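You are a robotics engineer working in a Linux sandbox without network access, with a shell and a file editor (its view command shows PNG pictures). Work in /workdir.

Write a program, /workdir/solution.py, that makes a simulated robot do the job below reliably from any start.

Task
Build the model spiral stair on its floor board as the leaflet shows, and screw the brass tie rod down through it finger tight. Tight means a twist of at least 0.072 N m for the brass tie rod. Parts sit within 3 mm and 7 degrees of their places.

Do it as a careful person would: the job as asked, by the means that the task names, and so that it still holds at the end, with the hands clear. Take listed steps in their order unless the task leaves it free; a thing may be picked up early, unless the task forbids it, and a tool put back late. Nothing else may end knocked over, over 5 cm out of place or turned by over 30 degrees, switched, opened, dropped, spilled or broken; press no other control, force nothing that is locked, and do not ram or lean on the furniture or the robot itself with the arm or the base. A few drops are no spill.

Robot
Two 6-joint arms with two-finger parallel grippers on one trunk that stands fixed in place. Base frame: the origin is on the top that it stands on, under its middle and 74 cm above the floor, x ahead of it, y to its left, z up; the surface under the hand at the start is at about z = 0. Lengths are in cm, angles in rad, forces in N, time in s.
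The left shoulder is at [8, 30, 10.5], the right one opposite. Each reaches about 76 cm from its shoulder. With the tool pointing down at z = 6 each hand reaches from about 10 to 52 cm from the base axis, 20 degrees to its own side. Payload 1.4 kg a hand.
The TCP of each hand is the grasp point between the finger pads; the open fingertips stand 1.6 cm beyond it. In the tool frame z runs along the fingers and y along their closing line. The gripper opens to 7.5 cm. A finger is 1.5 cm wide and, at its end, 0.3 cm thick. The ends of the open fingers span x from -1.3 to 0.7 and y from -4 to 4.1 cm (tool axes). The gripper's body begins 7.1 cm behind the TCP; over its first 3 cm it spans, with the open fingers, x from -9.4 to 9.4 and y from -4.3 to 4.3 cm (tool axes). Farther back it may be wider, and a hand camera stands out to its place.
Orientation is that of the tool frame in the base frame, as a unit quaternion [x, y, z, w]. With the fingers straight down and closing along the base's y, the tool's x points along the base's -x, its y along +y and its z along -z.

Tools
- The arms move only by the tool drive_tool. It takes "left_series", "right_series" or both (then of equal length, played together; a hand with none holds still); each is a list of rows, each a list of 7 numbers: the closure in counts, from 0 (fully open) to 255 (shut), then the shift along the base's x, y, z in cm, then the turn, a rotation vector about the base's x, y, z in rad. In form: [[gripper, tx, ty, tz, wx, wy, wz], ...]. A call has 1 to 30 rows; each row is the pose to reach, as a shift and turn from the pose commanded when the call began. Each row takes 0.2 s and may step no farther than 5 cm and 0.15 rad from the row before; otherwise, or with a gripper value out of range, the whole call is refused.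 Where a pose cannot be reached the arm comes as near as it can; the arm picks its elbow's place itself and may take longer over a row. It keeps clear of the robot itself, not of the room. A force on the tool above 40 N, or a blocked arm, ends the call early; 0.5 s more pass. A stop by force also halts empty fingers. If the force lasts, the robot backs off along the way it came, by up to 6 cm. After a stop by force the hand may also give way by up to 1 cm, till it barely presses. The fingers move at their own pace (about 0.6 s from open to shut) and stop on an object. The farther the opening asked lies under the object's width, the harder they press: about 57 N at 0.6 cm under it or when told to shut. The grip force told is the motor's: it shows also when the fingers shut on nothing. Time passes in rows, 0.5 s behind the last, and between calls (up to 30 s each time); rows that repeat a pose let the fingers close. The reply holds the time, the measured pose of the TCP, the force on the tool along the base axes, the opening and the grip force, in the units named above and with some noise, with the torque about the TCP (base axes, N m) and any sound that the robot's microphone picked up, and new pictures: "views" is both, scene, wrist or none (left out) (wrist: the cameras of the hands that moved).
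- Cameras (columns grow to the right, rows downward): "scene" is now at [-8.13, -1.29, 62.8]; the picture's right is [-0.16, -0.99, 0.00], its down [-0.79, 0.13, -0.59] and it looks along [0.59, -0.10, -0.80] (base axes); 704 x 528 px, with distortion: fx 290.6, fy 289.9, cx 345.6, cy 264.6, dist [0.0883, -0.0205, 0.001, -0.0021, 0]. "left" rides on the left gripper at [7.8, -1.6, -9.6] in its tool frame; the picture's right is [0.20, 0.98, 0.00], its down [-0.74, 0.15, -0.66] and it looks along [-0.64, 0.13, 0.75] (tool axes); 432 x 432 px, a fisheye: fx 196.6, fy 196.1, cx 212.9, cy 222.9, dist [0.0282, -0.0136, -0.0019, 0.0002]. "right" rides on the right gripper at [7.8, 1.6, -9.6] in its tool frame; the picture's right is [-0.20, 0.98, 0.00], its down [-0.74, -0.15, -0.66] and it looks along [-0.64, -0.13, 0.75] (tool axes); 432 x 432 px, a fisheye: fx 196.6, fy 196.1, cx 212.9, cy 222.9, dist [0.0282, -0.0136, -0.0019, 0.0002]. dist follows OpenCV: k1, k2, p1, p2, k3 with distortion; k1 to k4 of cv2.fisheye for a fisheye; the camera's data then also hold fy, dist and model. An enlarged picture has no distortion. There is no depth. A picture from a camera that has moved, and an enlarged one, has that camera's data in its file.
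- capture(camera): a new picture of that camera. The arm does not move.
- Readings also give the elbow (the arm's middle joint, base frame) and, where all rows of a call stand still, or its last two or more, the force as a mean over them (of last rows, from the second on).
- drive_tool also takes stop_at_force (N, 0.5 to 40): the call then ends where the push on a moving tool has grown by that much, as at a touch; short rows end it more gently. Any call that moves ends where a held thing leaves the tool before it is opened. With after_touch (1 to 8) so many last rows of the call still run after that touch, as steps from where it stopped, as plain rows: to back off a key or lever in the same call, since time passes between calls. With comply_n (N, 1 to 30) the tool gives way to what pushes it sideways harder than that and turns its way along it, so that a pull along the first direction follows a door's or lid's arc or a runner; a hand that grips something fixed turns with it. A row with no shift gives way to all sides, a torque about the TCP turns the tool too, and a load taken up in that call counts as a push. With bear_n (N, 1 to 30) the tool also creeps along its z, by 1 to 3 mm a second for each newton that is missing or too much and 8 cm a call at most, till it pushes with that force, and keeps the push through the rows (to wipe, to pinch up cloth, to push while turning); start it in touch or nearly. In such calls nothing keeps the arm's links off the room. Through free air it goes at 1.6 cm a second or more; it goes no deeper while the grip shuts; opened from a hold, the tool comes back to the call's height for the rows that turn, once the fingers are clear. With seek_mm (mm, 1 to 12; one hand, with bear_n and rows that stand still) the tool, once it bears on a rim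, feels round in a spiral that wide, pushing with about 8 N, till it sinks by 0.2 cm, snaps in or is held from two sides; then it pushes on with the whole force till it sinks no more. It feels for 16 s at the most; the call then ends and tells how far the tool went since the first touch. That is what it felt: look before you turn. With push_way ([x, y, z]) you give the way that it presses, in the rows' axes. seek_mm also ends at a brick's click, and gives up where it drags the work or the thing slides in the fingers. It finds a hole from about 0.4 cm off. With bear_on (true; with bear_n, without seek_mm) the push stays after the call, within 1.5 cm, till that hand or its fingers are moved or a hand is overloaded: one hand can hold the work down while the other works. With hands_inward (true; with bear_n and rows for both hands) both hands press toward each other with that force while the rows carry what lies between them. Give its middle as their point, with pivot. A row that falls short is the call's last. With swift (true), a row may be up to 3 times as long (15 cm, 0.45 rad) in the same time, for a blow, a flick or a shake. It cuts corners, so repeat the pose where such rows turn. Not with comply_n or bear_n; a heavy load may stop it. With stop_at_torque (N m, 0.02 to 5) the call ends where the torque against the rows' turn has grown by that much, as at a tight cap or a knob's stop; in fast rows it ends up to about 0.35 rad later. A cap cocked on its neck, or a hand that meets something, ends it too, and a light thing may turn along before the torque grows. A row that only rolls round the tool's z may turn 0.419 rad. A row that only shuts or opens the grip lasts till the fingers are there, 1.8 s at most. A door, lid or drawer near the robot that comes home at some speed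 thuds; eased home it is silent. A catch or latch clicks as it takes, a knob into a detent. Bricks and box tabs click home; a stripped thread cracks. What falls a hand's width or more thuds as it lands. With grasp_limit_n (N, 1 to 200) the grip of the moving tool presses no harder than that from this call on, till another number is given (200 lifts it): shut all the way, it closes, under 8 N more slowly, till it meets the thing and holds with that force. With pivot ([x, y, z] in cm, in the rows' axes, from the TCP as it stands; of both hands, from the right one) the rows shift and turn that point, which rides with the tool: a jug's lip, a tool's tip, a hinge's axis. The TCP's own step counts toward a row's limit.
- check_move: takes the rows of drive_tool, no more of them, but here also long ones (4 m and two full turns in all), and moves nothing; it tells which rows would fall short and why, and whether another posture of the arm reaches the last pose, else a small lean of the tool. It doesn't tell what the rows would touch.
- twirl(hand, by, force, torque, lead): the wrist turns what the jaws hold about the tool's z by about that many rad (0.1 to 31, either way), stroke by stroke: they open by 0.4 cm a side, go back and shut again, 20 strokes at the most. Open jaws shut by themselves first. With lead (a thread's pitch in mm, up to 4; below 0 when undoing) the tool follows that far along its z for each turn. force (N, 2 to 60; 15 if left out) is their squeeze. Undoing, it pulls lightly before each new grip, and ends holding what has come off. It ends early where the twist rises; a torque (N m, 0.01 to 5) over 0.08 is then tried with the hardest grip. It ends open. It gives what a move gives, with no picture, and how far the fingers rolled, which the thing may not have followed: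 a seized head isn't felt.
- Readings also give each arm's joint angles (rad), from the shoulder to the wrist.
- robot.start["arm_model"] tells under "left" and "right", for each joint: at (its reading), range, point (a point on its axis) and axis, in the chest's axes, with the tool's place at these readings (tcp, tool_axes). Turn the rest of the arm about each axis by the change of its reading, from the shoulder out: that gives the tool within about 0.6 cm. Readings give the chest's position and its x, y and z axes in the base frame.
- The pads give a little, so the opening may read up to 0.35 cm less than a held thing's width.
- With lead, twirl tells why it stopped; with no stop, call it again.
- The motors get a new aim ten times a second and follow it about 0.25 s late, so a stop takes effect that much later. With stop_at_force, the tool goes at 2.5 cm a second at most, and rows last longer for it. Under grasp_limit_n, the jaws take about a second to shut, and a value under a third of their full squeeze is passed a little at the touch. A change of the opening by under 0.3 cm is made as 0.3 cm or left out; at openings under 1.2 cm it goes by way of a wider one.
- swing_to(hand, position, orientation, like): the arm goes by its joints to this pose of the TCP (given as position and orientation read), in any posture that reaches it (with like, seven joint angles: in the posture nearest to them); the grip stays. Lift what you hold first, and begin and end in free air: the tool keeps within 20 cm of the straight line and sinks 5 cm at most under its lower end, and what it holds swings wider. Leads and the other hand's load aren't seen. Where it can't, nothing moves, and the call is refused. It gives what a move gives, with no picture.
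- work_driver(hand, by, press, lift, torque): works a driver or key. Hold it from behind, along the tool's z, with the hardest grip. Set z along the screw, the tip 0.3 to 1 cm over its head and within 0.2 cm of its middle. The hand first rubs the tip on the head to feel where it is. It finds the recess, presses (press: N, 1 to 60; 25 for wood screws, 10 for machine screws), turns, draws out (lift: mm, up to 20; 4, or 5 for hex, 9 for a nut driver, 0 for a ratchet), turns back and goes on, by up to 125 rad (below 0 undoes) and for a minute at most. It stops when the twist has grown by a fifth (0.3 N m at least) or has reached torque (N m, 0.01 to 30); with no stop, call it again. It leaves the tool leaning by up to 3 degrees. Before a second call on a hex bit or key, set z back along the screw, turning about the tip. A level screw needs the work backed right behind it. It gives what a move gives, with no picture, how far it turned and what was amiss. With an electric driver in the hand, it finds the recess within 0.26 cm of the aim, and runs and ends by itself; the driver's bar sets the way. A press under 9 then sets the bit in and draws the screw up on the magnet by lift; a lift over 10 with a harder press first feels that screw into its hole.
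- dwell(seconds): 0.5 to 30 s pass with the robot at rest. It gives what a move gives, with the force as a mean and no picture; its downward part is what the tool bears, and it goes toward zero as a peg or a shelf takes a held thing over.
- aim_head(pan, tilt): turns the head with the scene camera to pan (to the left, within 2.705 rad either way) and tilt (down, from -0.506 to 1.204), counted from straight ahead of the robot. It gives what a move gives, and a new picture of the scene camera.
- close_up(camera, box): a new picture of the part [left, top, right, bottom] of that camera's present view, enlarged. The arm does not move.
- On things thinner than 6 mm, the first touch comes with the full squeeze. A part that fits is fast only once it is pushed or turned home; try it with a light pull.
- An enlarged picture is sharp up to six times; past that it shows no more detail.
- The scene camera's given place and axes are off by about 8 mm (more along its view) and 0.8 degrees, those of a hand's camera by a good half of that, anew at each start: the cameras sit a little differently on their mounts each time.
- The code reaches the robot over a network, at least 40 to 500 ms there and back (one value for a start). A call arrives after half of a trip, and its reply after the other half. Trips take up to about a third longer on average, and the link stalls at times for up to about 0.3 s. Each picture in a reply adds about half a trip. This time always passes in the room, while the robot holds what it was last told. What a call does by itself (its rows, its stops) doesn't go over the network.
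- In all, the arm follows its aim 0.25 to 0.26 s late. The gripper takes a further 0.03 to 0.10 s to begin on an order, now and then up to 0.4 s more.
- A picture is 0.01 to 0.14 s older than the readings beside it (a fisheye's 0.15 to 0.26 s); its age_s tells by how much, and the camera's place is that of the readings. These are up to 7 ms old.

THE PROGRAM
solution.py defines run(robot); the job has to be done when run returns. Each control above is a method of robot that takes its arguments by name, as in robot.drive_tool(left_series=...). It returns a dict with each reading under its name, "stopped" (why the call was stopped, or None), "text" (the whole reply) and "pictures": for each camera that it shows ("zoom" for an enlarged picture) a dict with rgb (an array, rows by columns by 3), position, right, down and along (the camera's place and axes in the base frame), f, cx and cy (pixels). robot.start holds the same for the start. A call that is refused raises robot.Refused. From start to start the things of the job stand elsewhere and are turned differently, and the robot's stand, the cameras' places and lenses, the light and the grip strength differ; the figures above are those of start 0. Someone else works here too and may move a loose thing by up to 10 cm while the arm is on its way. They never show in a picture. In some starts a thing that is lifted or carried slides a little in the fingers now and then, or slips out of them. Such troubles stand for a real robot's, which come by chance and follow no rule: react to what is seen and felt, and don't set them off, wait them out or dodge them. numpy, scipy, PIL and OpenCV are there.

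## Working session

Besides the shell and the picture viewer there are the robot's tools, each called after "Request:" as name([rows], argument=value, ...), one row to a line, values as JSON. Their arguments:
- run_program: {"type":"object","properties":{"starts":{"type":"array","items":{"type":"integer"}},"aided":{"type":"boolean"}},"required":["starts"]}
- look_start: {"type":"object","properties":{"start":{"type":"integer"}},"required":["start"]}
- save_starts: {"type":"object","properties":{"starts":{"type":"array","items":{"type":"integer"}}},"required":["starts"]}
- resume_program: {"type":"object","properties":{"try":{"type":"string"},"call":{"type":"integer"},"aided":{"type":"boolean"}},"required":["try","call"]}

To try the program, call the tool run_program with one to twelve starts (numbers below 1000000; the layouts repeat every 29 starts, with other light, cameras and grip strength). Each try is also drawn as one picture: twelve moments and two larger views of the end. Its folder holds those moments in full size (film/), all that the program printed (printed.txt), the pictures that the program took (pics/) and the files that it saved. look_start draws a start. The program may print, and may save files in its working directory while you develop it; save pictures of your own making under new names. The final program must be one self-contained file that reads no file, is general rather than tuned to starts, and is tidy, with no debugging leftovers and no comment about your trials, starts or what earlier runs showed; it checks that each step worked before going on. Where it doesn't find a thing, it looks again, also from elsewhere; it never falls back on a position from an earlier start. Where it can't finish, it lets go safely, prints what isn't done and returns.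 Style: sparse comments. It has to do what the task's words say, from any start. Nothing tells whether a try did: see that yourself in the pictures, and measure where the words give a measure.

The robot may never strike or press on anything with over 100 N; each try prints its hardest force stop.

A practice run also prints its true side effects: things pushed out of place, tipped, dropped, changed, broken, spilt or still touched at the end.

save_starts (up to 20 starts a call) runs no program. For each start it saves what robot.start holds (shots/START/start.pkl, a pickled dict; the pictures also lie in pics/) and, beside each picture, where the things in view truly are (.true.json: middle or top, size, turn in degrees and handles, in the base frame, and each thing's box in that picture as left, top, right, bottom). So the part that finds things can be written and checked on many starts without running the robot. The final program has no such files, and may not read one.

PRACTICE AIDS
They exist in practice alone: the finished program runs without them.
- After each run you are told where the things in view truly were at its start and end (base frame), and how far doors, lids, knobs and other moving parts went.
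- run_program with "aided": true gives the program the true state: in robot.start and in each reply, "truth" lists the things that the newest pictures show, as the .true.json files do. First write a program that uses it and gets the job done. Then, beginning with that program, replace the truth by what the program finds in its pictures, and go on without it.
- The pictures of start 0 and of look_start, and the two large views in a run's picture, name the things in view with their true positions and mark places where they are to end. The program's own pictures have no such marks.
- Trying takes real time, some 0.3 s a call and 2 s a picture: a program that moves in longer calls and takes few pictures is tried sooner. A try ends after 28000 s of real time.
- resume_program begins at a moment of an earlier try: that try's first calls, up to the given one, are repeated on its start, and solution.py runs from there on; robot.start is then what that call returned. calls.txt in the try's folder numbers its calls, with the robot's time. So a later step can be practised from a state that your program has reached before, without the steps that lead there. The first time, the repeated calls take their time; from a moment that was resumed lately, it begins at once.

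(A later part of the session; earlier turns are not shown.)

```bash
cd /workdir && cat src/e_plan.py src/c_search.py src/c_models.py
```

```text
# ---------------------------------------------------------------- keeping clear

@functools.lru_cache(None)
def hand_shape(side, gap):
    """Six-sided blocks that hold the fingers, the gripper and its camera: their planes and their corners."""
    g, cam = gap / 2, 1.7 if side == 'right' else -1.7
    fingers = np.vstack([block([-0.7, 0.45], [-g - 0.25, g + 0.25], [1.6]), block([-6.5, 0.45], [-g - 2.4, g + 2.4], [-4.8])])
    pieces = [fingers, block([-8.5, 0.7], [-g - 2.5, g + 2.5], [-7, -4.6]), block([-9.4, 0.9], [-4.5, 4.5], [-10.1, -6.3]),
              block([-9, -1], [-4, 4], [-17, -10]), block([-1, 7], [cam / 2 - 1.3, cam / 2 + 1.3], [-14.5, -10]),
              block([6.4, 10], [cam - 1.7, cam + 1.7], [-12, -8.4])]
    solids = [Solid(points, HAND) for points in pieces]
    return np.vstack([s.normals for s in solids]), np.hstack([s.offsets for s in solids]), np.vstack(pieces)


def hand_distance(points, shape):
    outside = np.maximum(points @ shape[0].T - shape[1], 0)
    return np.sqrt(np.square(outside).reshape(len(points), len(shape[1]) // 6, 6).sum(2).min(1))


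def strung(a, b, radius):
    n = int(np.linalg.norm(np.subtract(b, a)) / (0.6 * radius)) + 2
    return np.c_[np.linspace(a, b, n), np.full(n, radius)]


class Room:
    """Obstacles as balls, over a floor that things not yet seen may reach up to, and in front of the leaning leaflets."""
    CLUTTER, LEAFLET_SLOPE = 2.5, 0.5

    def __init__(self, balls, body, floor, back, bases):
        self.balls, self.body, self.floor, self.back, self.bases = balls, body, floor, back, bases

    def clearance(self, arm, qs, gap, load=None, low=False):
        """Least distance at each row of joint angles. With low, fingers and load may go down to the table,
        and it is left to the robot to judge a close pass of its own body."""
        T, joints = arm.links(np.atleast_2d(qs))
        R, p = T[:, :3, :3], T[:, :3, 3]
        shape = hand_shape(arm.side, round(gap, 1))
        corners = shape[2] if load is None else np.vstack([load[:, :3], shape[2]])
        span = np.linalg.norm(corners - [0, 0, -6], axis=1).max() + 4
        along = np.linspace(0, 1, 6)[:, None, None]
        upper, fore, neck = (joints[:, k] + along * (joints[:, k + 1] - joints[:, k]) for k in range(3))
        fore = np.vstack([fore, neck]).reshape(-1, 3)

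        def distance(balls):
            least = np.full(len(T), 4.0)
            i, j = np.nonzero(cdist(p - 6 * R[:, :, 2], balls[:, :3]) - balls[:, 3] < span)
            local = np.einsum('nk,nkl->nl', balls[j, :3] - p[i], R[i])
            apart = hand_distance(local, shape)
            if load is not None and len(local):
                apart = np.minimum(apart, cdist(local, load[:, :3]).min(1) - load[0, 3])
            np.minimum.at(least, i, apart - balls[j, 3])
            tall = balls[balls[:, 2] + balls[:, 3] > fore[:, 2].min() - 10]
            return np.minimum(least, (cdist(fore, tall[:, :3]) - tall[:, 3]).min(1, initial=9).reshape(12, -1).min(0) - 4.2)

        # The robot keeps its hand cameras wide of the arms' bases.
        lens = np.linspace([9.8, 2, -11.1], [10.5, 2, -5], 3) * [1, -np.sign(arm.chain.base[1]), 1] @ R.transpose(0, 2, 1) + p[:, None]
        lens[..., 2] = np.maximum(lens[..., 2] - 8.6, 0)
        lens = (np.linalg.norm(lens[:, None] - self.bases[:, None], axis=3) - [7.4, 5.9, 4.4]).min((1, 2))
        upper = hand_distance(np.einsum('snk,nkl->snl', upper - p, R).reshape(-1, 3), shape).reshape(6, -1).min(0) - 4.0
        own = np.min([distance(self.body), lens, upper], 0)
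        outer = corners @ R.transpose(0, 2, 1) + p[:, None]
        return np.min([distance(self.balls), np.maximum(own, 0.35 + 0.13 * own) if low else own,
                       outer[:, -32 if low else 0:, 2].min(1) - (self.CLUTTER if low else self.floor),
                       (self.back + self.LEAFLET_SLOPE * outer[..., 2] - outer[..., 0]).min(1)], 0)

    def route(self, arm, goal, gap, load=None):
        """Corners of a free path through joint space, or None."""
        start = arm.joints
        rng = np.random.default_rng(1)
        ends = np.array([start, goal])
        at_ends = self.clearance(arm, ends, gap, load)

        def apart(A, B):
            return (cdist(arm.chain.fk(A)[:, :3, 3], arm.chain.fk(B)[:, :3, 3]) + 12 * cdist(A, B, 'chebyshev'))

        def free(qs, margin):
            need = np.minimum(margin, (at_ends - 0.3 + 0.12 * apart(qs, ends)).min(1))
            return self.clearance(arm, qs, gap, load) >= need

        for margin, count in ((2.5, 0), (2.5, 250), (2.0, 600), (1.2, 900)):
            share = np.clip(rng.uniform(-0.5, 1.5, (count, 1)), 0, 1)
            T = arm.chain.fk(start + share * (goal - start))
            spread = rng.choice([3, 6, 12], count)[:, None]
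            T[:, :3, 3] += np.c_[rng.normal(size=(count, 2)) * spread, rng.uniform(0, 14, count)]
            out = rz(np.arctan2(T[:, 1, 3] - arm.chain.base[1], T[:, 0, 3] - arm.chain.base[0]))
            T[:, :3, :3] = (out @ about(1, -rng.uniform(0, 0.5, count)) @ rz(rng.normal(size=count) * 0.3)
                            @ out.transpose(0, 2, 1) @ T[:, :3, :3])
            vias = arm.chain.ik(T)
            vias = vias[arm.chain.spare(vias) > 0.06]
            nodes = np.vstack([ends, vias[free(vias, margin + 0.3)][:200] if len(vias) else vias])
            cost = apart(nodes, nodes) + 8
            checked = set()
            for _ in range(350):
                lengths, before = dijkstra(cost, indices=1, return_predecessors=True)
                if np.isinf(lengths[0]):
                    break
                way = [0]
                while way[-1] != 1:
                    way.append(before[way[-1]])
                for a, b in zip(way, way[1:]):
                    if (a, b) not in checked:
                        if not free(np.linspace(nodes[a], nodes[b], 2 + int(cost[a, b] / 2)), margin).all():
                            cost[a, b] = cost[b, a] = np.inf
                            break
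                        checked.add((a, b))
                else:
                    return nodes[way[1:]]
        return None


# ---------------------------------------------------------------- grasps

class Grasps:
    """All ways to take a part: tool poses in the part's frame, each with a cost of its own.
    Those by the handrail serve only to move it to a better place."""

    def __init__(self, kind):
        tilts = np.linspace(-0.42, 0.7, 9)
        yaw, tilt = (a.ravel() for a in np.meshgrid(np.radians(np.arange(0, 360, 12)), tilts))
        middle, half = np.mean(kind.fan), np.ptp(kind.fan) / 2
        over_plate = np.abs(np.abs(wrap(yaw - middle)) - np.pi / 2) < half + 0.55
        height = np.where(over_plate, 0.6, 0.35) + np.maximum(0, -0.29 * np.cos(tilt) - 1.29 * np.sin(tilt))
        corner = np.c_[-0.4 * np.cos(yaw), -0.4 * np.sin(yaw), height]
        T = np.array([pose(R, c - R @ [0.4, 0, 1.6]) for R, c in zip(tool_axes(yaw, tilt), corner)])
        railing = kind.balls[kind.balls[:, 2] > 0.8]
        railing = railing[np.hypot(railing[:, 0], railing[:, 1]) > 4, :3]
        room = np.array([min(hand_distance(apply(inv(raised(t, h)), railing), hand_shape(side, OPEN)).min()
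                             for h in (0, 1.5, 3) for side in ('left', 'right')) for t in T])
        hidden = np.clip(np.abs(wrap(yaw + np.pi - middle + 0.25)) - 1.7, 0, 2)
        cost = 3 * np.abs(tilt - 0.42) + 6 * np.clip(0.27 - tilt, 0, 1) + 0.6 * over_plate + 0.9 * hidden + 1 / np.clip(room, 0.1, 2.5)

        side, lean = (a.ravel() for a in np.meshgrid([-np.pi / 2, np.pi / 2], np.linspace(-1, 1, 9) * (0.64 if kind is TREAD else 0.3)))
        rail = [pose(R, polar(6, *kind.post) - R @ [-0.4, 0, 0.5]) for R in tool_axes(kind.post[0] + side, lean)]
        self.poses, self.cost = np.vstack([T[room > 0.7], rail]), np.r_[cost[room > 0.7], 5 + 2 * np.abs(lean)]


def by_rail(grasps):
    return np.hypot(grasps[..., 0, 3], grasps[..., 1, 3]) > 4


def hover(grasps):
    """How far the hand goes straight down to a part, and up with it."""
    return np.where(by_rail(grasps), 4.0, 8.0)


GRASPS = {kind: Grasps(kind) for kind in (TREAD, LANDING)}


def effort(arm, room, stages, grasps, heights=0, leeway=0):
    """How awkward each grasp is while its part goes through these poses; infinite where it can't be done.
    Leeway, from 0 to 1, gives up the margins."""
    tools = np.array(stages)[:, None] @ grasps
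    tools[..., 2, 3] += heights
    qs = arm.solve(tools)
    spare = arm.chain.spare(qs).min(0) + 0.1 * leeway
    clear = np.zeros(len(grasps))
    ok = spare > 0.07
    for q in arm.barred:
        ok &= np.abs(qs - q).max(2).min(0) > 0.07
    if ok.any():
        clear[ok] = room.clearance(arm, qs[:, ok].reshape(-1, 6), OPEN, low=True).reshape(len(stages), -1).min(0) + 0.45 * leeway
    reach = np.linalg.norm(stages[0][:2, 3] - arm.chain.base[:2])
    cost = 0.25 / np.clip(spare, 0.01, 0.4) + 2 / np.clip(clear, 0.01, 3) + (max(reach - 34, 0) / 9) ** 2
    return np.where(ok & (clear > 0.2), cost, np.inf)


def lift_effort(arm, room, T, grasps):
    return effort(arm, room, [T] * 3, grasps, np.outer([0, 0.4, 1], hover(grasps)))
# ---------------------------------------------------------------- finding things on the table

def evidence(view, hiding=()):
    """Maps from -1 to 1 of what each pixel looks like; 0 where something known is in the way."""
    r, g, b = np.moveaxis(cv2.GaussianBlur(view.rgb, (0, 0), 0.6), 2, 0)
    total = r + g + b
    orange = 2 * np.minimum(1.3 * (r - g), g - b) / (total + 40)
    wood = np.clip((orange - 0.13) / 0.08, -1, 1)
    dark = np.minimum(np.clip((250 - total) / 70, -1, 1), -wood)
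    red = np.clip(((r - g - 2 * np.abs(g - b)) / (total + 40) - 0.08) / 0.06, -1, 1)
    yellow = np.minimum(np.clip(((g - b - 1.25 * (r - g)) / (total + 40) - 0.005) / 0.02, -1, 1),
                        np.clip(((r - b) / (total + 40) - 0.09) / 0.04, -1, 1))
    uv = np.stack(np.meshgrid(np.arange(view.w), np.arange(view.h)), -1)
    coarse = uv[1::3, 1::3]
    material = cast(hiding, view.eye, view.rays(coarse.reshape(-1, 2)))[1].reshape(coarse.shape[:2])
    table, ground = (view.inside(uv, 1) & (cv2.resize(np.float32(np.isin(material, free)), (view.w, view.h)) > 0.9)
                     for free in ([TABLE], [TABLE, FLOOR, RED]))
    thin = np.clip(cv2.morphologyEx(total, cv2.MORPH_BLACKHAT, np.ones((7, 7))) / (total + 60) * 3 - 0.6, -0.5, 1)
    maps = {'wood': wood, 'dark': dark, 'red': red, 'yellow': yellow, 'rail': cv2.dilate(wood, np.ones((5, 5)))}
    return {'steel': dark * ground, 'post': cv2.dilate(thin, np.ones((5, 5))) * ground, **{name: m * table for name, m in maps.items()}}


def part_pattern(a0, a1, rail):
    """Groups of a part's points, each with its map and weight."""
    fan = np.linspace(a0 + 0.13, a1 - 0.13, 2 if a1 < 0.5 else 5)
    beside = [polar(r, a + side * 0.6 / r, 0.2) for r in (2.5, 3.7, 5) for a, side in ((a0, -1), (a1, 1))]
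    return [('wood', 0.3, [polar(r, a, 0.3) for r in (2.6, 3.8, 5.0) for a in fan]),
            ('dark', 0.3, list(ring(0.7, 0.9, 6))),
            ('wood', -0.2, beside + [polar(6.4, a, 0.2) for a in fan]),
            ('dark', -0.15, list(ring(1.9, 0.6, 8))),
            ('rail', 0.05, [polar(6, a, z) for a, z in rail])]


def board_pattern():
    across = np.linspace(-8, 8, 6)
    return [('wood', 0.3, [[x, y, FLOOR_Z] for x in (-8.2, -4, 4, 7) for y in (-7, -3.5, 0, 8.2)]),
            ('dark', 0.15, list(ring(0.6, 2.7, 6))),
            ('red', 0.15, [polar(r, math.radians(115), FLOOR_Z) for r in (4.2, 5.1, 6)]),
            ('wood', -0.2, [[-10.2, t, 0.5] for t in across] + [[t, 10.2, 0.5] for t in across]),
            ('wood', -0.2, [[8.5, t, 5] for t in across] + [[t, -8.5, 5] for t in np.linspace(-1, 7, 6)])]


def rack_pattern():
    return [('yellow', 0.2, list(ring(0.3, 16.3, 5))),
            ('rail', 0.15, [[0, 0, z] for z in np.arange(7, 15.5, 1.2)]),
            ('yellow', 0.3, list(ring(1.4, STAND_Z - 0.3, 4, np.pi / 4)) + list(ring(2.3, 0.5, 4, np.pi / 4))),
            ('yellow', -0.35, list(ring(1.7, 16.3, 8)) + list(ring(1.3, 12, 6)) + list(ring(4.2, 0, 8)))]


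def on_leaflet(spots):
    return [[0.447 * up, left, 0.894 * up] for left, up in spots]


def leaflet_pattern():
    """The three strongly coloured drawings on the stair's leaflet, and the paper round them."""
    return [('wood', 0.35, on_leaflet([(-14.3 + u, 4.6 + v) for u in (-2.6, 0, 2.6) for v in (-2.6, 2.6)])),
            ('wood', 0.2, on_leaflet([(16.3 + u, 20.7 + v) for u, v in ((-1.5, -0.5), (0, -0.7), (2, 0), (1, 2))])),
            ('wood', 0.1, on_leaflet([(-2.5, 2.3), (-0.5, 2.4), (-3.5, 3.5)])),
            ('wood', -0.35, on_leaflet([(-19, 4.6), (-9.6, 4.6), (-14.3, 0), (-14.3, 9.2), (16.3, 25.5), (16.3, 17.8),
                                        (20.7, 21), (3, 3), (-6.5, 3)]))]


def seen_pattern(solids, eye):
    """The pattern of the board with all that stands on it, as it shows from this place in its frame."""
    rng = np.random.default_rng(0)
    aims = np.vstack([rng.uniform([-12, -12, 0], [12, 12, 0], (500, 3)), rng.uniform([-6, -6, 2], [6, 6, TOP], (300, 3))])
    rays = unit(aims - eye)
    depth, material, _ = cast([(solids, np.eye(4))], eye, rays)
    points = np.where(np.isinf(depth)[:, None], aims, eye + rays * np.minimum(depth, 1e3)[:, None])
    groups = [('wood', 0.4, np.isin(material, (FLOOR, WOOD))), ('dark', 0.1, material == BLACK), ('red', 0.05, material == RED),
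              ('wood', -0.15, material == WALL), ('wood', -0.3, np.isinf(depth) & (aims[:, 2] == 0))]
    return [(name, weight, points[chosen][:int(200 * abs(weight))]) for name, weight, chosen in groups if chosen.any()]


class Kind:
    def __init__(self, name, solids, pattern, cell=0.9, fan=None, post=None):
        self.name, self.solids, self.pattern, self.fan, self.post = name, solids, pattern, fan, post
        self.balls = dots(solids, cell)


TREAD = Kind('tread', tread_model(), part_pattern(-STEP_TURN / 2, STEP_TURN / 2, [(-0.15, 5.36), (0, 5.79), (0.15, 6.21)]),
             fan=(-STEP_TURN / 2, STEP_TURN / 2), post=(0, 5.79))
LANDING = Kind('landing', landing_model(), part_pattern(-STEP_TURN / 2, 2 * STEP_TURN, [(0, 5.79), (0.45, 6.55), (0.9, 6.55)]),
               fan=(-STEP_TURN / 2, 2 * STEP_TURN), post=(0.436, 6.55))
BOARD = Kind('floor board', board_model(), board_pattern(), 1.0)
ROD = Kind('tie rod', rod_model(), None)
STAND = Kind('rod stand', stand_model(), None)
RACK = Kind('rod in its stand', STAND.solids + placed(ROD.solids, pose(None, ROD_FOOT * UP)), rack_pattern(), 1.6)
LEAFLET = Kind('leaflet', [Solid(np.add(block([0, 0.3], [-21, 21], [0])[:, None], on_leaflet([(0, 0), (0, 29.7)])).reshape(-1, 3), TABLE)],
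               leaflet_pattern(), 2.0)


def search(pattern, view, maps, low, high, rest=np.eye(4), cell=0.3, turns=60, most=12):
    """Best poses, with their scores, of a thing that rests on the table between two corners."""
    groups = [(name, weight / len(points), apply(rest, points)) for name, weight, points in pattern]
    pad = int(max(np.linalg.norm(points[:, :2], axis=1).max() for _, _, points in groups) / cell) + 2
    nx, ny = (np.subtract(high, low) / cell).astype(int) + 1
    x, y = np.meshgrid(low[0] + np.arange(-pad, nx + pad) * cell, low[1] + np.arange(-pad, ny + pad) * cell, indexing='ij')
    layers = {}
    best, best_turn = np.full((nx, ny), -9, np.float32), np.zeros((nx, ny))
    for turn in np.arange(turns) * 2 * np.pi / turns:
        score = np.zeros((nx, ny), np.float32)
        for name, weight, points in groups:
            for i, j, k in np.round(points @ rz(turn).T / cell).astype(int):
                if (name, weight, k) not in layers:
                    uv = view.project(np.stack([x, y, np.full(x.shape, k * cell)], -1))
                    layers[name, weight, k] = np.float32(weight) * view.sample(uv, maps[name])
                score += layers[name, weight, k][pad + i:pad + i + nx, pad + j:pad + j + ny]
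        best_turn[score > best] = turn
        best = np.maximum(best, score)
    found = []
    for _ in range(most):
        i, j = np.unravel_index(best.argmax(), best.shape)
        top = np.where(np.hypot(x - x[pad + i, 0], y - y[0, pad + j])[pad:-pad, pad:-pad] < 2, best, -9)
        ii, jj = np.nonzero((top > best[i, j] - 0.02) & (np.abs(wrap(best_turn - best_turn[i, j])) < 0.3))
        turn = np.angle(np.exp(1j * best_turn[ii, jj]).sum())
        found.append((float(best[i, j]), pose(rz(turn), [low[0] + ii.mean() * cell, low[1] + jj.mean() * cell, 0]) @ rest))
        best[top > -9] = -9
    return found


def likeness(kind, R, hubs, view, maps):
    """How much of the picture a part would account for with each of these turns and places of its hub's middle."""
    def mean(name, points):
        return view.sample(view.project(hubs[:, None] + (points - HUB_MIDDLE) @ R.transpose(0, 2, 1)), maps[name]).mean(1)

    plate, rail = np.array(kind.pattern[0][2]), np.array(kind.pattern[-1][2])
    facing = (unit(view.eye - hubs) * R[:, :, 2]).sum(1)
    area = 1.5 + np.abs(facing) * 12 * np.ptp(kind.fan)
    return (area * np.where(facing > 0, mean('wood', plate), mean('steel', plate)) + 2 * mean('rail', rail)
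            + 4 * mean('steel', HUB_MIDDLE + 0.65 * np.vstack([np.eye(3), -np.eye(3)]))
            + 3 * mean('post', np.linspace(polar(6, kind.post[0], 0.8), polar(6, kind.post[0], 5), 6)))


def search_fallen(kind, view, maps, spot, most=10):
    """Best poses, with their scores, of a part that lies anyhow with its hub or the underside of its plate at this spot."""
    rng, n, kept, tries = np.random.default_rng(0), 6000, 60, 40
    R = Rotation.from_quat(rng.normal(size=(n, 4))).as_matrix()
    hubs = spot - R @ polar(3.5, np.mean(kind.fan), -0.7) * (rng.random((n, 1)) < 0.3)
    best = np.argsort(-likeness(kind, R, hubs, view, maps))[:kept]
    for spread in (0.3, 0.25, 0.18, 0.12, 0.08, 0.05):
        size = spread * (np.arange(kept * tries) % tries > 0)[:, None]
        R = Rotation.from_rotvec(rng.normal(size=(kept * tries, 3)) * size).as_matrix() @ np.repeat(R[best], tries, 0)
        hubs = np.repeat(hubs[best], tries, 0) + rng.normal(size=(kept * tries, 2)) * 1.5 * size @ view.T[:3, :2].T
        score = likeness(kind, R, hubs, view, maps)
        best = score.reshape(kept, tries).argmax(1) + np.arange(kept) * tries
    found = []
    for i in best[np.argsort(-score[best])]:
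        if all(np.linalg.norm(T[:3, :3] - R[i]) > 0.35 for _, T in found):
            found.append((score[i], pose(R[i], hubs[i] - R[i] @ HUB_MIDDLE)))
    return found[:most]


def dark_spots(view, maps, low, high, most=4):
    """Places between two corners of the table where something dark and about as large as a hub may lie."""
    x, y = np.meshgrid(np.arange(low[0] - 4, high[0] + 4, 0.25), np.arange(low[1] - 4, high[1] + 4, 0.25))
    places = np.stack([x, y, np.full(x.shape, 1.5)], -1)
    dark = np.maximum(view.sample(view.project(places), maps['steel']), 0)
    blob = cv2.GaussianBlur(dark, (0, 0), 2) - 1.2 * cv2.GaussianBlur(dark, (0, 0), 10)
    peaks = (blob == cv2.dilate(blob, np.ones((13, 13)))) & (blob > 0.3) & ((places[..., :2] > low) & (places[..., :2] < high)).all(-1)
    return places[peaks][np.argsort(-blob[peaks])[:most]]
# ---------------------------------------------------------------- the parts and the gripper

STEP_TURN, RISE, SPIGOT = math.radians(30), 1.49, 0.6
FIRST_TURN, FLOOR_Z, PEDESTAL_Z = math.radians(150), 2.0, 3.19
TREADS, HUB = 9, 1.507
HUB_MIDDLE = HUB / 2 * UP
TOP = PEDESTAL_Z + (TREADS + 1) * RISE
ROD_SHAFT, ROD_FOOT, ROD_REST, STAND_Z = 15.8, 0.6, 2.75, 5.4


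def capped(top, side):
    return lambda n: top if n[2] > 0.3 else side


def bore(z):
    return Solid(turned([(0.222, z - 0.01), (0.222, z + 0.003)], 20), BORE)


def spigot(z, turn):
    profile = [(0.503, z), (0.503, z + SPIGOT - 0.125), (0.396, z + SPIGOT)]
    return [Solid(turned(profile, 4, turn + np.pi / 4), capped(STEEL, SHINY)), bore(z + SPIGOT)]


def hub(z0, z1, paint=BLACK):
    return Solid(turned([(0.993, z0), (0.993, z1 - 0.055), (0.946, z1)]), paint)


def plate(a0, a1):
    arc = np.linspace(a0, a1, 2 + int((a1 - a0) / 0.1))
    return [Solid([polar(r, a, z) for z in heights for r, angles in ((5.61, arc), (0.62, (a0, a1))) for a in angles], paint)
            for heights, paint in (((0.12, 0.34), capped(WOOD, EDGE)), ((0, 0.12), BLACK))]


def railing(posts, angles, heights):
    line = [polar(6.0, a, z) for a, z in zip(angles, heights)]
    solids = [Solid(tube(a, b, 0.139, 20), WOOD) for a, b in zip(line, line[1:])]
    for a in posts:
        solids.append(Solid(tube(polar(6.0, a, 0.3), polar(6.0, a, np.interp(a, angles, heights)), 0.094, 20), BLACK))
        solids.append(Solid(block([5.5, 6.12], [-0.13, 0.13], [0, 0.3]) @ rz(a).T, BLACK, outline=False))
    return solids


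def tread_model():
    angles = np.linspace(-0.236, 0.236, 5)
    return ([hub(0, HUB)] + spigot(HUB, STEP_TURN) + plate(-STEP_TURN / 2, STEP_TURN / 2)
            + railing([0], angles, 5.785 + RISE * angles / STEP_TURN))


def landing_model():
    angles = np.r_[np.linspace(-0.236, 0.264, 5), np.linspace(0.39, 1.01, 6)]
    return ([hub(0, HUB, capped(SLATE, BLACK)), bore(HUB)] + plate(-STEP_TURN / 2, 2 * STEP_TURN)
            + railing([0, 0.436, 0.873], angles, np.minimum(5.785 + RISE * angles / STEP_TURN, 6.55)))


def board_model():
    mat = block([3.4, 6.77], [-1.08, 1.08], [FLOOR_Z, FLOOR_Z + 0.05]) @ rz(math.radians(115.4)).T
    return [Solid(block([-9, 9], [-8.98, 8.93], [0, FLOOR_Z]), capped(FLOOR, PLINTH)),
            Solid(block([7.97, 9], [-9, 8.97], [FLOOR_Z, 6.27]), WALL),
            Solid(block([-2.03, 7.97], [-9, -7.95], [FLOOR_Z, 6.27]), WALL),
            Solid(mat, RED),
            Solid(turned([(1.285, FLOOR_Z), (1.285, FLOOR_Z + 0.22), (0.95, FLOOR_Z + 0.25)]), BLACK),
            hub(FLOOR_Z, PEDESTAL_Z + 0.015)] + spigot(PEDESTAL_Z + 0.015, FIRST_TURN)


@functools.lru_cache(None)
def gripper_model(gap):
    tip = [[0.4, -0.038, 1.6], [0.4, 0.259, 1.6], [-0.894, -0.072, 1.312], [-0.894, 0.078, 1.312]]
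    middle = [[0.409, 0.093, -0.951], [0.409, 0.746, -0.951], [-2.955, 0.075, -0.951], [-2.955, 0.375, -0.951]]
    root = [[0.45, 0.29, -4.8], [0.444, 2.405, -4.8], [-6.46, 0.326, -4.8], [-6.46, 2.2, -4.8]]
    carrier = block([-8.5, 0.7], [0.1, 2.5], [-7, -4.6])
    solids = [Solid((np.array(points) + [0, gap / 2, 0]) * [1, side, 1], HAND, outline)
              for side in (-1, 1) for points, outline in ((tip + middle, True), (middle + root, True), (carrier, False))]
    return solids + [Solid(block([-9.4, 0.9], [-4.5, 4.5], [-10, -6.3]), HAND, outline=False)]


def rod_model():
    shaft = [(0.19, 0.25 - ROD_SHAFT), (0.19, 0)]
    knob = [(0.74, 0), (0.8, 0.07), (0.8, 1.12), (0.28, 1.29)]
    finial = [(0.28, 1.29), (0.44, 1.58), (0.44, 1.86), (0.07, 2.2)]
    point = Solid(turned([(0.07, 0), (0.18, 0.25)], 24), BLACK, outline=False)
    return [Solid(turned(profile, 24) + ROD_SHAFT * UP, BRASS) for profile in (shaft, knob, finial)] + [point]


def stand_model():
    return [Solid(block([-2, 2], [-2, 2], [0.5, STAND_Z]), BLOCK), Solid(block([-2.9, 2.9], [-2.9, 2.9], [0, 0.5]), BLOCK)]


def seat(level):
    """Where the part of this level belongs, in the board's frame."""
    return pose(rz(FIRST_TURN + level * STEP_TURN), [0, 0, PEDESTAL_Z + level * RISE])


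def dots(solids, cell):
    """Balls, as rows of place and radius, that cover the solids' surfaces."""
    points = []
    for s in solids:
        corners = s.points[ConvexHull(s.points).simplices]
        n = int(2 * s.radius / cell * 2) + 2
        mix = np.array([[i, j, n - i - j] for i in range(n + 1) for j in range(n + 1 - i)]) / n
        points.append((mix @ corners).reshape(-1, 3))
    points = np.vstack(points)
    points = points[points[:, 2] > 0.01]
    _, group = np.unique(np.floor(points / cell + 0.5), axis=0, return_inverse=True)
    count = np.bincount(group.ravel())
    return np.c_[np.stack([np.bincount(group.ravel(), c) / count for c in points.T], 1), np.full(len(count), 0.35 * cell)]


def carried(T, balls):
    return np.c_[apply(T, balls[:, :3]), balls[:, 3]]


def placed(solids, T):
    """The solids moved by T, to be joined to others as one model."""
    copies = [copy.copy(s) for s in solids]
    for s in copies:
        s.points, s.centre, s.normals = apply(T, s.points), apply(T, s.centre), s.normals @ T[:3, :3].T
        s.offsets = s.offsets + s.normals @ T[:3, 3]
    return copies
```

```bash
cd /workdir && cat src/a_geom.py src/d_arm.py
```

```text
"""Builds the model spiral stair on its floor board and screws the tie rod down finger tight."""
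import contextlib
import copy
import functools
import itertools
import math

import cv2
import numpy as np
from scipy.optimize import linear_sum_assignment
from scipy.sparse.csgraph import dijkstra
from scipy.spatial import ConvexHull
from scipy.spatial.distance import cdist
from scipy.spatial.transform import Rotation

UP = np.array([0, 0, 1.0])


class Halted(Exception):
    """A step did not go as planned."""


class Barred(Halted):
    """A move can't be made; nothing has moved, and it is to be planned anew."""


# ---------------------------------------------------------------- poses

def unit(v):
    return v / np.linalg.norm(v, axis=-1, keepdims=True)


def wrap(a):
    return (a + np.pi) % (2 * np.pi) - np.pi


def rot(v):
    return cv2.Rodrigues(np.array(v, float))[0]


def rotvec(R):
    return Rotation.from_matrix(R).as_rotvec()


def about(axis, angle):
    """Turns about a coordinate axis, for one angle or an array of them."""
    c, s = np.cos(angle), np.sin(angle)
    i, j = (axis + 1) % 3, (axis + 2) % 3
    R = np.zeros(np.shape(angle) + (3, 3))
    R[..., axis, axis], R[..., i, i], R[..., j, j], R[..., i, j], R[..., j, i] = 1, c, c, -s, s
    return R


def rz(angle):
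    return about(2, angle)


def onto(a, b):
    """The least turn that takes direction a to direction b."""
    axis = np.cross(unit(a), unit(b))
    size = np.linalg.norm(axis)
    return rot(axis / max(size, 1e-12) * math.atan2(size, unit(a) @ unit(b)))


def ortho(R):
    u, _, vt = np.linalg.svd(R)
    return u @ vt


def pose(R=None, p=None):
    T = np.eye(4)
    if R is not None:
        T[:3, :3] = R
    if p is not None:
        T[:3, 3] = p
    return T


def inv(T):
    return pose(T[:3, :3].T, -T[:3, :3].T @ T[:3, 3])


def apply(T, points):
    return np.asarray(points, float) @ T[:3, :3].T + T[:3, 3]


def nudge(T, d):
    return pose(rot(d[3:]) @ T[:3, :3], T[:3, 3] + d[:3])


def raised(T, height):
    return pose(T[:3, :3], T[:3, 3] + height * UP)


def between(A, B):
    """Shift and turn that take pose A to pose B."""
    return np.r_[B[:3, 3] - A[:3, 3], rotvec(B[:3, :3] @ A[:3, :3].T)]


def heading(T):
    return math.atan2(T[1, 0] - T[0, 1], T[0, 0] + T[1, 1])


def upright(T, z=0.0):
    return pose(rz(heading(T)), [T[0, 3], T[1, 3], z])


def tool_axes(yaw, tilt):
    """Fingers down and closing level, their tips swung out by tilt towards yaw."""
    return rz(yaw) @ about(1, -np.asarray(tilt)) @ np.diag([-1, 1, -1.0])
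# ---------------------------------------------------------------- the arms

OPEN = 3.3


class Chain:
    """Closed-form kinematics of one arm, for single poses or arrays of them."""
    USED = [0, 1, 3, 4, 5, 6]

    def __init__(self, model, chest):
        self.start = np.array(model['at'])[self.USED]
        self.lo, self.hi = np.array(model['range'])[self.USED].T
        points = np.array(model['point'])[self.USED] + chest
        axes = unit(np.array(model['axis'])[self.USED])
        tool = pose(ortho(np.array(model['tool_axes']).T), np.array(model['tcp']) + chest)
        for j in range(6):
            R = rot(-axes[j] * self.start[j])
            back = pose(R, points[j] - R @ points[j])
            points[j:], axes[j:], tool = apply(back, points[j:]), axes[j:] @ R.T, back @ tool
        self.sign = round(axes[0, 2])
        self.base = points[0] * [1, 1, 0]
        self.shoulder = (points[1] - self.base) * [1, 0, 1]
        self.upper, self.fore = np.diff(points[1:4], axis=0) * [1, 0, 1]
        self.neck = (points[4] - points[3]) * UP
        self.zero = np.round(tool[:3, :3])
        self.offset = self.zero.T @ (tool[:3, 3] - points[3] - self.neck) * [1, 0, 1]

    def links(self, q):
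        """Tool poses, and the places of shoulder, elbow, wrist pitch joint and wrist centre."""
        q = np.asarray(q, float)
        R = rz(self.sign * q[..., 0])
        joints = [self.base + R @ self.shoulder]
        for j, link in enumerate((self.upper, self.fore, self.neck)):
            R = R @ about(1, q[..., j + 1])
            joints.append(joints[-1] + R @ link)
        R = R @ about(0, self.sign * q[..., 4]) @ about(1, q[..., 5]) @ self.zero
        T = np.zeros(q.shape[:-1] + (4, 4))
        T[..., :3, :3], T[..., :3, 3], T[..., 3, 3] = R, joints[-1] + R @ self.offset, 1
        return T, np.stack(joints, -2)

    def fk(self, q):
        return self.links(q)[0]

    def jacobian(self, q, held=np.eye(4)):
        T = self.fk(q + np.vstack([np.zeros(6), np.eye(6) * 1e-5])) @ held
        spin = T[1:, :3, :3] @ T[0, :3, :3].T
        return np.c_[T[1:, :3, 3] - T[0, :3, 3], spin[:, 2, 1], spin[:, 0, 2], spin[:, 1, 0]].T * 1e5

    def ik(self, T):
        """Elbow-up joint angles; NaN beyond the arm's length."""
        wrist = T[..., :3, 3] - T[..., :3, :3] @ self.offset - self.base
        swing = np.arctan2(wrist[..., 1], wrist[..., 0])
        M = rz(-swing) @ T[..., :3, :3] @ self.zero.T * self.sign
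        pitch = np.arctan2(M[..., 0, 1], M[..., 2, 1]) % (2 * np.pi)
        x = np.hypot(wrist[..., 0], wrist[..., 1]) - self.shoulder[0] - self.neck[2] * np.sin(pitch)
        z = wrist[..., 2] - self.shoulder[2] - self.neck[2] * np.cos(pitch)
        a, b = np.linalg.norm(self.upper), np.linalg.norm(self.fore)
        with np.errstate(invalid='ignore'):
            bend = np.arccos((x * x + z * z - a * a - b * b) / (2 * a * b))
        lift = np.arctan2(x, z) - np.arctan2(b * np.sin(bend), a + b * np.cos(bend))
        elbow = bend - math.atan2(self.fore[0], self.fore[2])
        return np.stack([self.sign * swing, lift, elbow, pitch - lift - elbow,
                         np.arccos(np.clip(M[..., 1, 1] * self.sign, -1, 1)),
                         np.arctan2(M[..., 1, 0], -M[..., 1, 2])], -1)

    def spare(self, q):
        """How far the joints are from their limits and from a stretched elbow."""
        room = np.minimum(q - self.lo, self.hi - q).min(-1)
        return np.nan_to_num(np.minimum(room, q[..., 2] - 0.45), nan=-1.0)


class Link:
    """The robot, with its latest readings."""

    def __init__(self, robot):
        self.robot, self.now = robot, robot.start
        self.white = {camera: table_colour(picture['rgb']) for camera, picture in robot.start['pictures'].items()}

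    def call(self, name, **arguments):
        reply = getattr(self.robot, name)(**arguments)
        self.now = {**self.now, **reply}
        DBG.call(name, arguments, reply)  #D
        return reply

    def picture(self, camera, box=None):
        if box is None:
            picture = self.call('capture', camera=camera)['pictures'][camera]
        else:
            picture = self.call('close_up', camera=camera, box=[int(round(b)) for b in box])['pictures']['zoom']
        return View(picture, self.white[camera])


class Arm:
    FRICTION = np.array([11, 17, 17, 14, 11, 11]) / 1000
    SCATTER = np.array([1.5, 2.5, 2.5, 1.7, 1.2, 1.2]) / 1000
    WRIST = np.array([0, 0, 0, 1, 1, 1])
    SUBSETS = np.array(list(itertools.product([0, 1], repeat=6)), float)

    def __init__(self, link, side):
        self.link, self.side = link, side
        self.chain = Chain(link.now['arm_model'][side], np.array(link.now['chest position']))
        self.aim, self.astray = self.chain.start.copy(), True
        self.closure = 0
        self.slack = np.array([self.FRICTION, self.FRICTION])
        self.mount = np.eye(4)
        self.camera, self.acquainted = None, False
        self.postures, self.errors = np.zeros((0, 6)), np.zeros((0, 6))
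        self.barred, self.caution = [], 1.0
        out = np.sign(self.chain.base[1]) * 0.95
        self.parked = self.chain.ik(pose(tool_axes(out, 0.45), self.chain.base + polar(29, out, 25)))

    def read(self, name):
        return np.array(self.link.now[f'{self.side}_{name}'], float)

    @property
    def gap(self):
        return float(self.read('finger_gap'))

    @property
    def joints(self):
        """The coarse joint readings, sharpened by the finer reading of the tool's pose."""
        q = self.read('joint angles')[Chain.USED]
        told = pose(Rotation.from_quat(self.read('orientation')).as_matrix(), self.read('position'))
        weight = np.array([100, 100, 100, 1200, 1200, 1200.0])
        J = self.chain.jacobian(q) * weight[:, None]
        return q + np.linalg.solve(J.T @ J + 1500 ** 2 * np.eye(6), J.T @ (between(self.chain.fk(q), told) * weight))

    def error(self, q):
        """What the readings miss in these postures, as a shift and three wrist angles; near the last sighting, that rules."""
        if len(self.errors) == 0:
            return np.zeros(np.shape(q))
        apart = cdist(np.vstack([np.reshape(q, (-1, 6)), self.postures[-1]]), self.postures, 'sqeuclidean')
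        weight = 1 / np.square(0.15 + apart)
        mean = weight @ self.errors / weight.sum(1, keepdims=True)
        return (mean + np.exp(-apart[:, -1:] / 0.6) * (self.errors[-1] - mean[-1]))[:-1].reshape(np.shape(q))

    def links(self, q, error=None):
        error = self.error(q) if error is None else error
        T, joints = self.chain.links(q + error * self.WRIST)
        T[..., :3, 3] += error[..., :3]
        return T, joints + error[..., None, :3]

    @property
    def tool(self):
        return self.links(self.joints)[0]

    def solve(self, T):
        error = np.broadcast_to(self.error(self.joints), T.shape[:-2] + (6,))
        for _ in range(3):
            told = T.copy()
            told[..., :3, 3] -= error[..., :3]
            q = self.chain.ik(told) - error * self.WRIST
            error = self.error(np.nan_to_num(q))
        return q

    def jacobian(self, held=np.eye(4)):
        q = self.joints
        return self.chain.jacobian(q + self.error(q) * self.WRIST, held)

    def bent(self, turn):
        """The tool's pose if the wrist were off by this turn."""
        T, joints = self.links(self.joints)
        return pose(rot(turn), joints[3] - rot(turn) @ joints[3]) @ T

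    def doubtful_tool(self):
        """The tool's pose as reckoned, and then as a bent wrist might have it."""
        return [self.bent(turn) for turn in np.vstack([np.zeros(3), ring(0.06, 0, 6), ring(0.11, 0, 10)])]

    def levelled(self, seen):
        """Where a thing seen in the tool's frame is, given that it stands on the table."""
        return upright(self.bent(rotvec(onto((self.tool @ seen)[:3, 2], UP))) @ seen)

    def anchor(self, seen, known):
        """Notes the error of the readings, from a pose seen in the tool's frame whose true place is known."""
        q, true = self.joints, known @ inv(seen)
        error, spin = self.error(q), self.jacobian()[3:, 3:]
        DBG.anchor(self, q, true)  #D
        for _ in range(3):
            error[3:] += np.linalg.solve(spin, between(self.links(q, error)[0], true)[3:])
        error[:3] += between(self.links(q, error)[0], true)[:3]
        apart = np.abs(self.postures - q).max(1)
        others = apart > np.maximum(0.2, 0.4 * np.linalg.norm((self.errors - error)[:, :3], axis=1))
        self.postures, self.errors = np.vstack([self.postures[others], q]), np.vstack([self.errors[others], error])

    def body(self):
        return gripper_model(round(self.gap, 1)), np.eye(4)

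    def rows(self, qs):
        origin = self.chain.fk(self.aim)
        return {self.side + '_series': [[int(self.closure)] + between(origin, T).tolist() for T in self.chain.fk(qs)]}

    def send(self, qs, **options):
        qs = np.vstack([self.aim, np.clip(qs, self.chain.lo + 0.004, self.chain.hi - 0.004)])
        T = self.chain.fk(qs)
        steps = np.linalg.norm(np.reshape([between(A, B) for A, B in zip(T, T[1:])], (-1, 2, 3)), axis=2) / [4.5, 0.135]
        qs = np.vstack([np.linspace(a, b, 2 + int(step.max()))[1:] for a, b, step in zip(qs, qs[1:], steps)])
        for part in np.split(qs, range(30, len(qs), 30)):
            reply = self.link.call('drive_tool', **self.rows(part), **options)
            stopped, short = reply.get('stopped'), 'out of reach' in reply['text']
            self.aim = self.joints if stopped or short else part[-1]
            if stopped or short or self.astray:
                self.reset_aim()
            if stopped:
                raise Halted(stopped)
            if short and np.abs(self.joints - part[-1]).max() > 0.08:
                self.barred.append(part[-1])
                raise Halted('the arm fell short')

    def reset_aim(self):
        """Rows count from the commanded pose, which a stop or a shortfall leaves unknown: commands it outright."""
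        q = np.clip(self.aim, self.chain.lo + 0.01, self.chain.hi - 0.01)
        T, self.astray = self.chain.fk(q), True
        with contextlib.suppress(self.link.robot.Refused):
            self.link.call('swing_to', hand=self.side, position=T[:3, 3].tolist(), like=np.insert(q, 2, 0).tolist(),
                           orientation=Rotation.from_matrix(T[:3, :3]).as_quat().tolist())
            self.aim, self.astray = q, False

    def check(self, corners, play=0.0):
        """Asks whether the robot would let the arm pass through these postures, and stray from the last by some play;
        if not, plans keep away from that one."""
        corners = [self.aim] + list(corners)
        qs = np.vstack([np.linspace(a, b, 1 + min(4, 20 // len(corners)))[1:] for a, b in zip(corners, corners[1:])])
        strays = play * self.caution * np.diag([0.04, 0.025, 0.025, 0.04, 0.04, 0])[:5]
        qs = np.clip(np.vstack([qs, qs[-1] + strays, qs[-1] - strays]), self.chain.lo, self.chain.hi)
        text = self.link.call('check_move', **self.rows(qs))['text']
        if 'would meet' in text:
            DBG.say('check', len(qs), text[:160].replace('\n', ' | '))  #D
            self.barred.append(corners[-1])
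            raise Barred('the robot is in its own way')

    def follow(self, qs, rest=True, **options):
        """Leads each joint along the path by its friction; with rest, the command then goes back to the path's end."""
        qs = np.array(qs)
        before = self.joints
        way, lead = np.zeros(6), []
        for step, whole in zip(np.diff(np.vstack([before, qs]), axis=0), qs - before):
            way = np.where(np.abs(step) > 1e-3 / len(qs), np.sign(step), way)
            lead.append(way * np.where(way > 0, self.slack[0], self.slack[1]))
        rows = qs + lead
        self.send(np.vstack([rows, rows[-1], rows[-1]] + [qs[-1]] * rest), **options)
        return way

    def path(self, corners, speed):
        """Rows through these joint angles, eased in and out."""
        corners = np.array(corners)
        dense = np.vstack([np.linspace(a, b, 12)[:-1] for a, b in zip(corners, corners[1:])] + [corners[-1]])
        T = self.chain.fk(dense)
        turn = np.linalg.norm(np.diff(T[:, :3, :3], axis=0), axis=(1, 2)) / math.sqrt(2)
        shift = np.linalg.norm(np.diff(T[:, :3, 3], axis=0), axis=1)
        length = np.r_[0, np.cumsum(np.maximum(shift / speed, turn / min(0.1, 0.04 * speed)) + 1e-9)]
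        count = int(math.ceil(length[-1] + min(2.0, length[-1])))
        pace = np.minimum(np.minimum(np.arange(1, count + 1), np.arange(count, 0, -1)), 3.0)
        at = np.cumsum(pace) / pace.sum() * length[-1]
        return np.stack([np.interp(at, length, column) for column in dense.T], 1)

    def line(self, goal, speed=2.0):
        start = self.tool
        d = between(start, goal)
        qs = self.solve(np.array([nudge(start, d * s) for s in np.linspace(0, 1, 7)[1:]]))
        if self.chain.spare(qs).min() < -0.005:
            raise Halted('out of reach')
        self.follow(self.path(np.vstack([self.joints, qs]), speed))

    def travel(self, corners, speed=3.5):
        corners = [self.joints] + list(corners)
        self.follow(np.vstack([self.path(leg, speed) for leg in zip(corners, corners[1:])]))

    def settle(self, goal, held=np.eye(4), near=(0.05, 0.05, 0.08), angle=0.014, rounds=5):
        """Creeps up on a pose of the tool, or of what it holds, with short pulses of as few joints as will do; gives what is left."""
        weight = 1 / np.r_[near, np.broadcast_to(angle, 3)]
        for _ in range(rounds):
            q = self.joints
            miss = between(self.tool @ held, goal) * weight
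            DBG.say('    settle', miss / weight * [10, 10, 10, 57, 57, 57], level=2)  #D
            if np.abs(miss).max() < 1:
                break
            J = self.jacobian(held) * weight[:, None]
            Js = J * self.SUBSETS[:, None]
            steps = np.linalg.solve(Js.transpose(0, 2, 1) @ Js + 400 * np.eye(6), (miss @ Js)[..., None])[..., 0]
            cost = np.square(miss - steps @ J.T).sum(1) + self.SUBSETS @ np.square(J * self.SCATTER).sum(0)
            cost += 1e6 * ((steps < 0) & (q + steps < self.chain.lo) | (steps > 0) & (q + steps > self.chain.hi)).any(1)
            step = steps[1 + cost[1:].argmin()]
            step[np.abs(step) < 1e-3] = 0
            self.pulse(q, step / max(1, np.abs(step).sum() / 0.08))
        return between(self.tool @ held, goal)

    def dip(self, held):
        """The joint step that lowers what is held by 1 cm with the shoulder alone, and the shift and turn it gives."""
        column = self.jacobian(held)[:, 1]
        return np.eye(6)[1] / -column[2], column / -column[2]

    def lower(self, held, depth):
        """Lowers (or raises) by the shoulder alone: friction keeps the other joints, and so the line, steady."""
        q, step = self.joints, self.dip(held)[0] * depth
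        self.follow([q + step * share for share in (0.5, 1)])
        DBG.say('      lower', depth, step * 1000, 'got', (self.joints - q) * 1000, level=2)  #D

    def pulse(self, q, step):
        way = self.follow([q + step])
        moved = (self.joints - q) * way
        DBG.say('      pulse', step * 1000, 'got', (self.joints - q) * 1000, 'slack', np.where(way > 0, self.slack[0], self.slack[1]) * np.abs(way) * 1000, level=2)  #D
        short = np.abs(step) - moved
        short = np.where(moved < 7e-4, np.maximum(short, 0.003), 0.6 * short)
        self.slack += np.array([way > 0, way < 0]) * np.clip(short, -0.006, 0.006)
        self.slack = np.clip(self.slack, 0.4 * self.FRICTION, 2 * self.FRICTION)

    def grip(self, gap, force=30):
        """Moves the fingers and waits till they are there, or hold something."""
        self.closure = int(np.clip(round(255 * (1 - gap / 7.5)), 0, 255))
        q = self.joints
        for _ in range(4):
            self.send([q] * 2, grasp_limit_n=force)
            if abs(self.gap - gap) < 0.25 or gap < self.gap and self.read('gripper_force') > 0.6 * force:
                break

    def look(self, points=None, margin=1.15):
        """A picture of the hand camera in the tool's frame, enlarged to take in these points of that frame."""
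        box = None
        if points is not None:
            uv = self.camera.project(points)
            middle = (uv.min(0) + uv.max(0)) / 2 - self.camera.c
            least = 36 * math.cos(min(np.linalg.norm(middle / self.camera.f), 0.95)) ** 2
            half = np.clip(np.ptp(uv, axis=0).max() * margin / 2, least, 130)
            while np.linalg.norm(np.abs(middle) + half) > 1.07 * self.camera.f[0]:
                middle *= 0.99
            middle = np.clip(middle + self.camera.c, half, self.camera.w - half)
            box = np.r_[middle - half, middle + half]
        view = self.link.picture(self.side, box)
        return view.moved(self.mount @ inv(self.chain.fk(self.joints)))

    def calibrate(self):
        """Finds where the camera really sits, from the fingers in its pictures."""
        self.camera = self.look()
        for gap, reach in ((None, 1.0), (OPEN, 0.2)):
            if gap is None:
                views = [self.camera]
            else:
                self.grip(gap)
                views = [self.look(), self.look(block([-3, 0.4], [-gap / 2 - 0.5, gap / 2 + 0.5], [-2, 1.6]))]
            F, share, _ = fit(*self.body(), views, (), reach, None, (1, 1, 1, 0.004, 0.004, 0.004))
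            DBG.say('mount', self.side, between(np.eye(4), F) * [1, 1, 1, 57, 57, 57], share)  #D
            if share > 0.5:
                self.mount, self.camera = inv(F) @ self.mount, self.camera.moved(inv(F))
```

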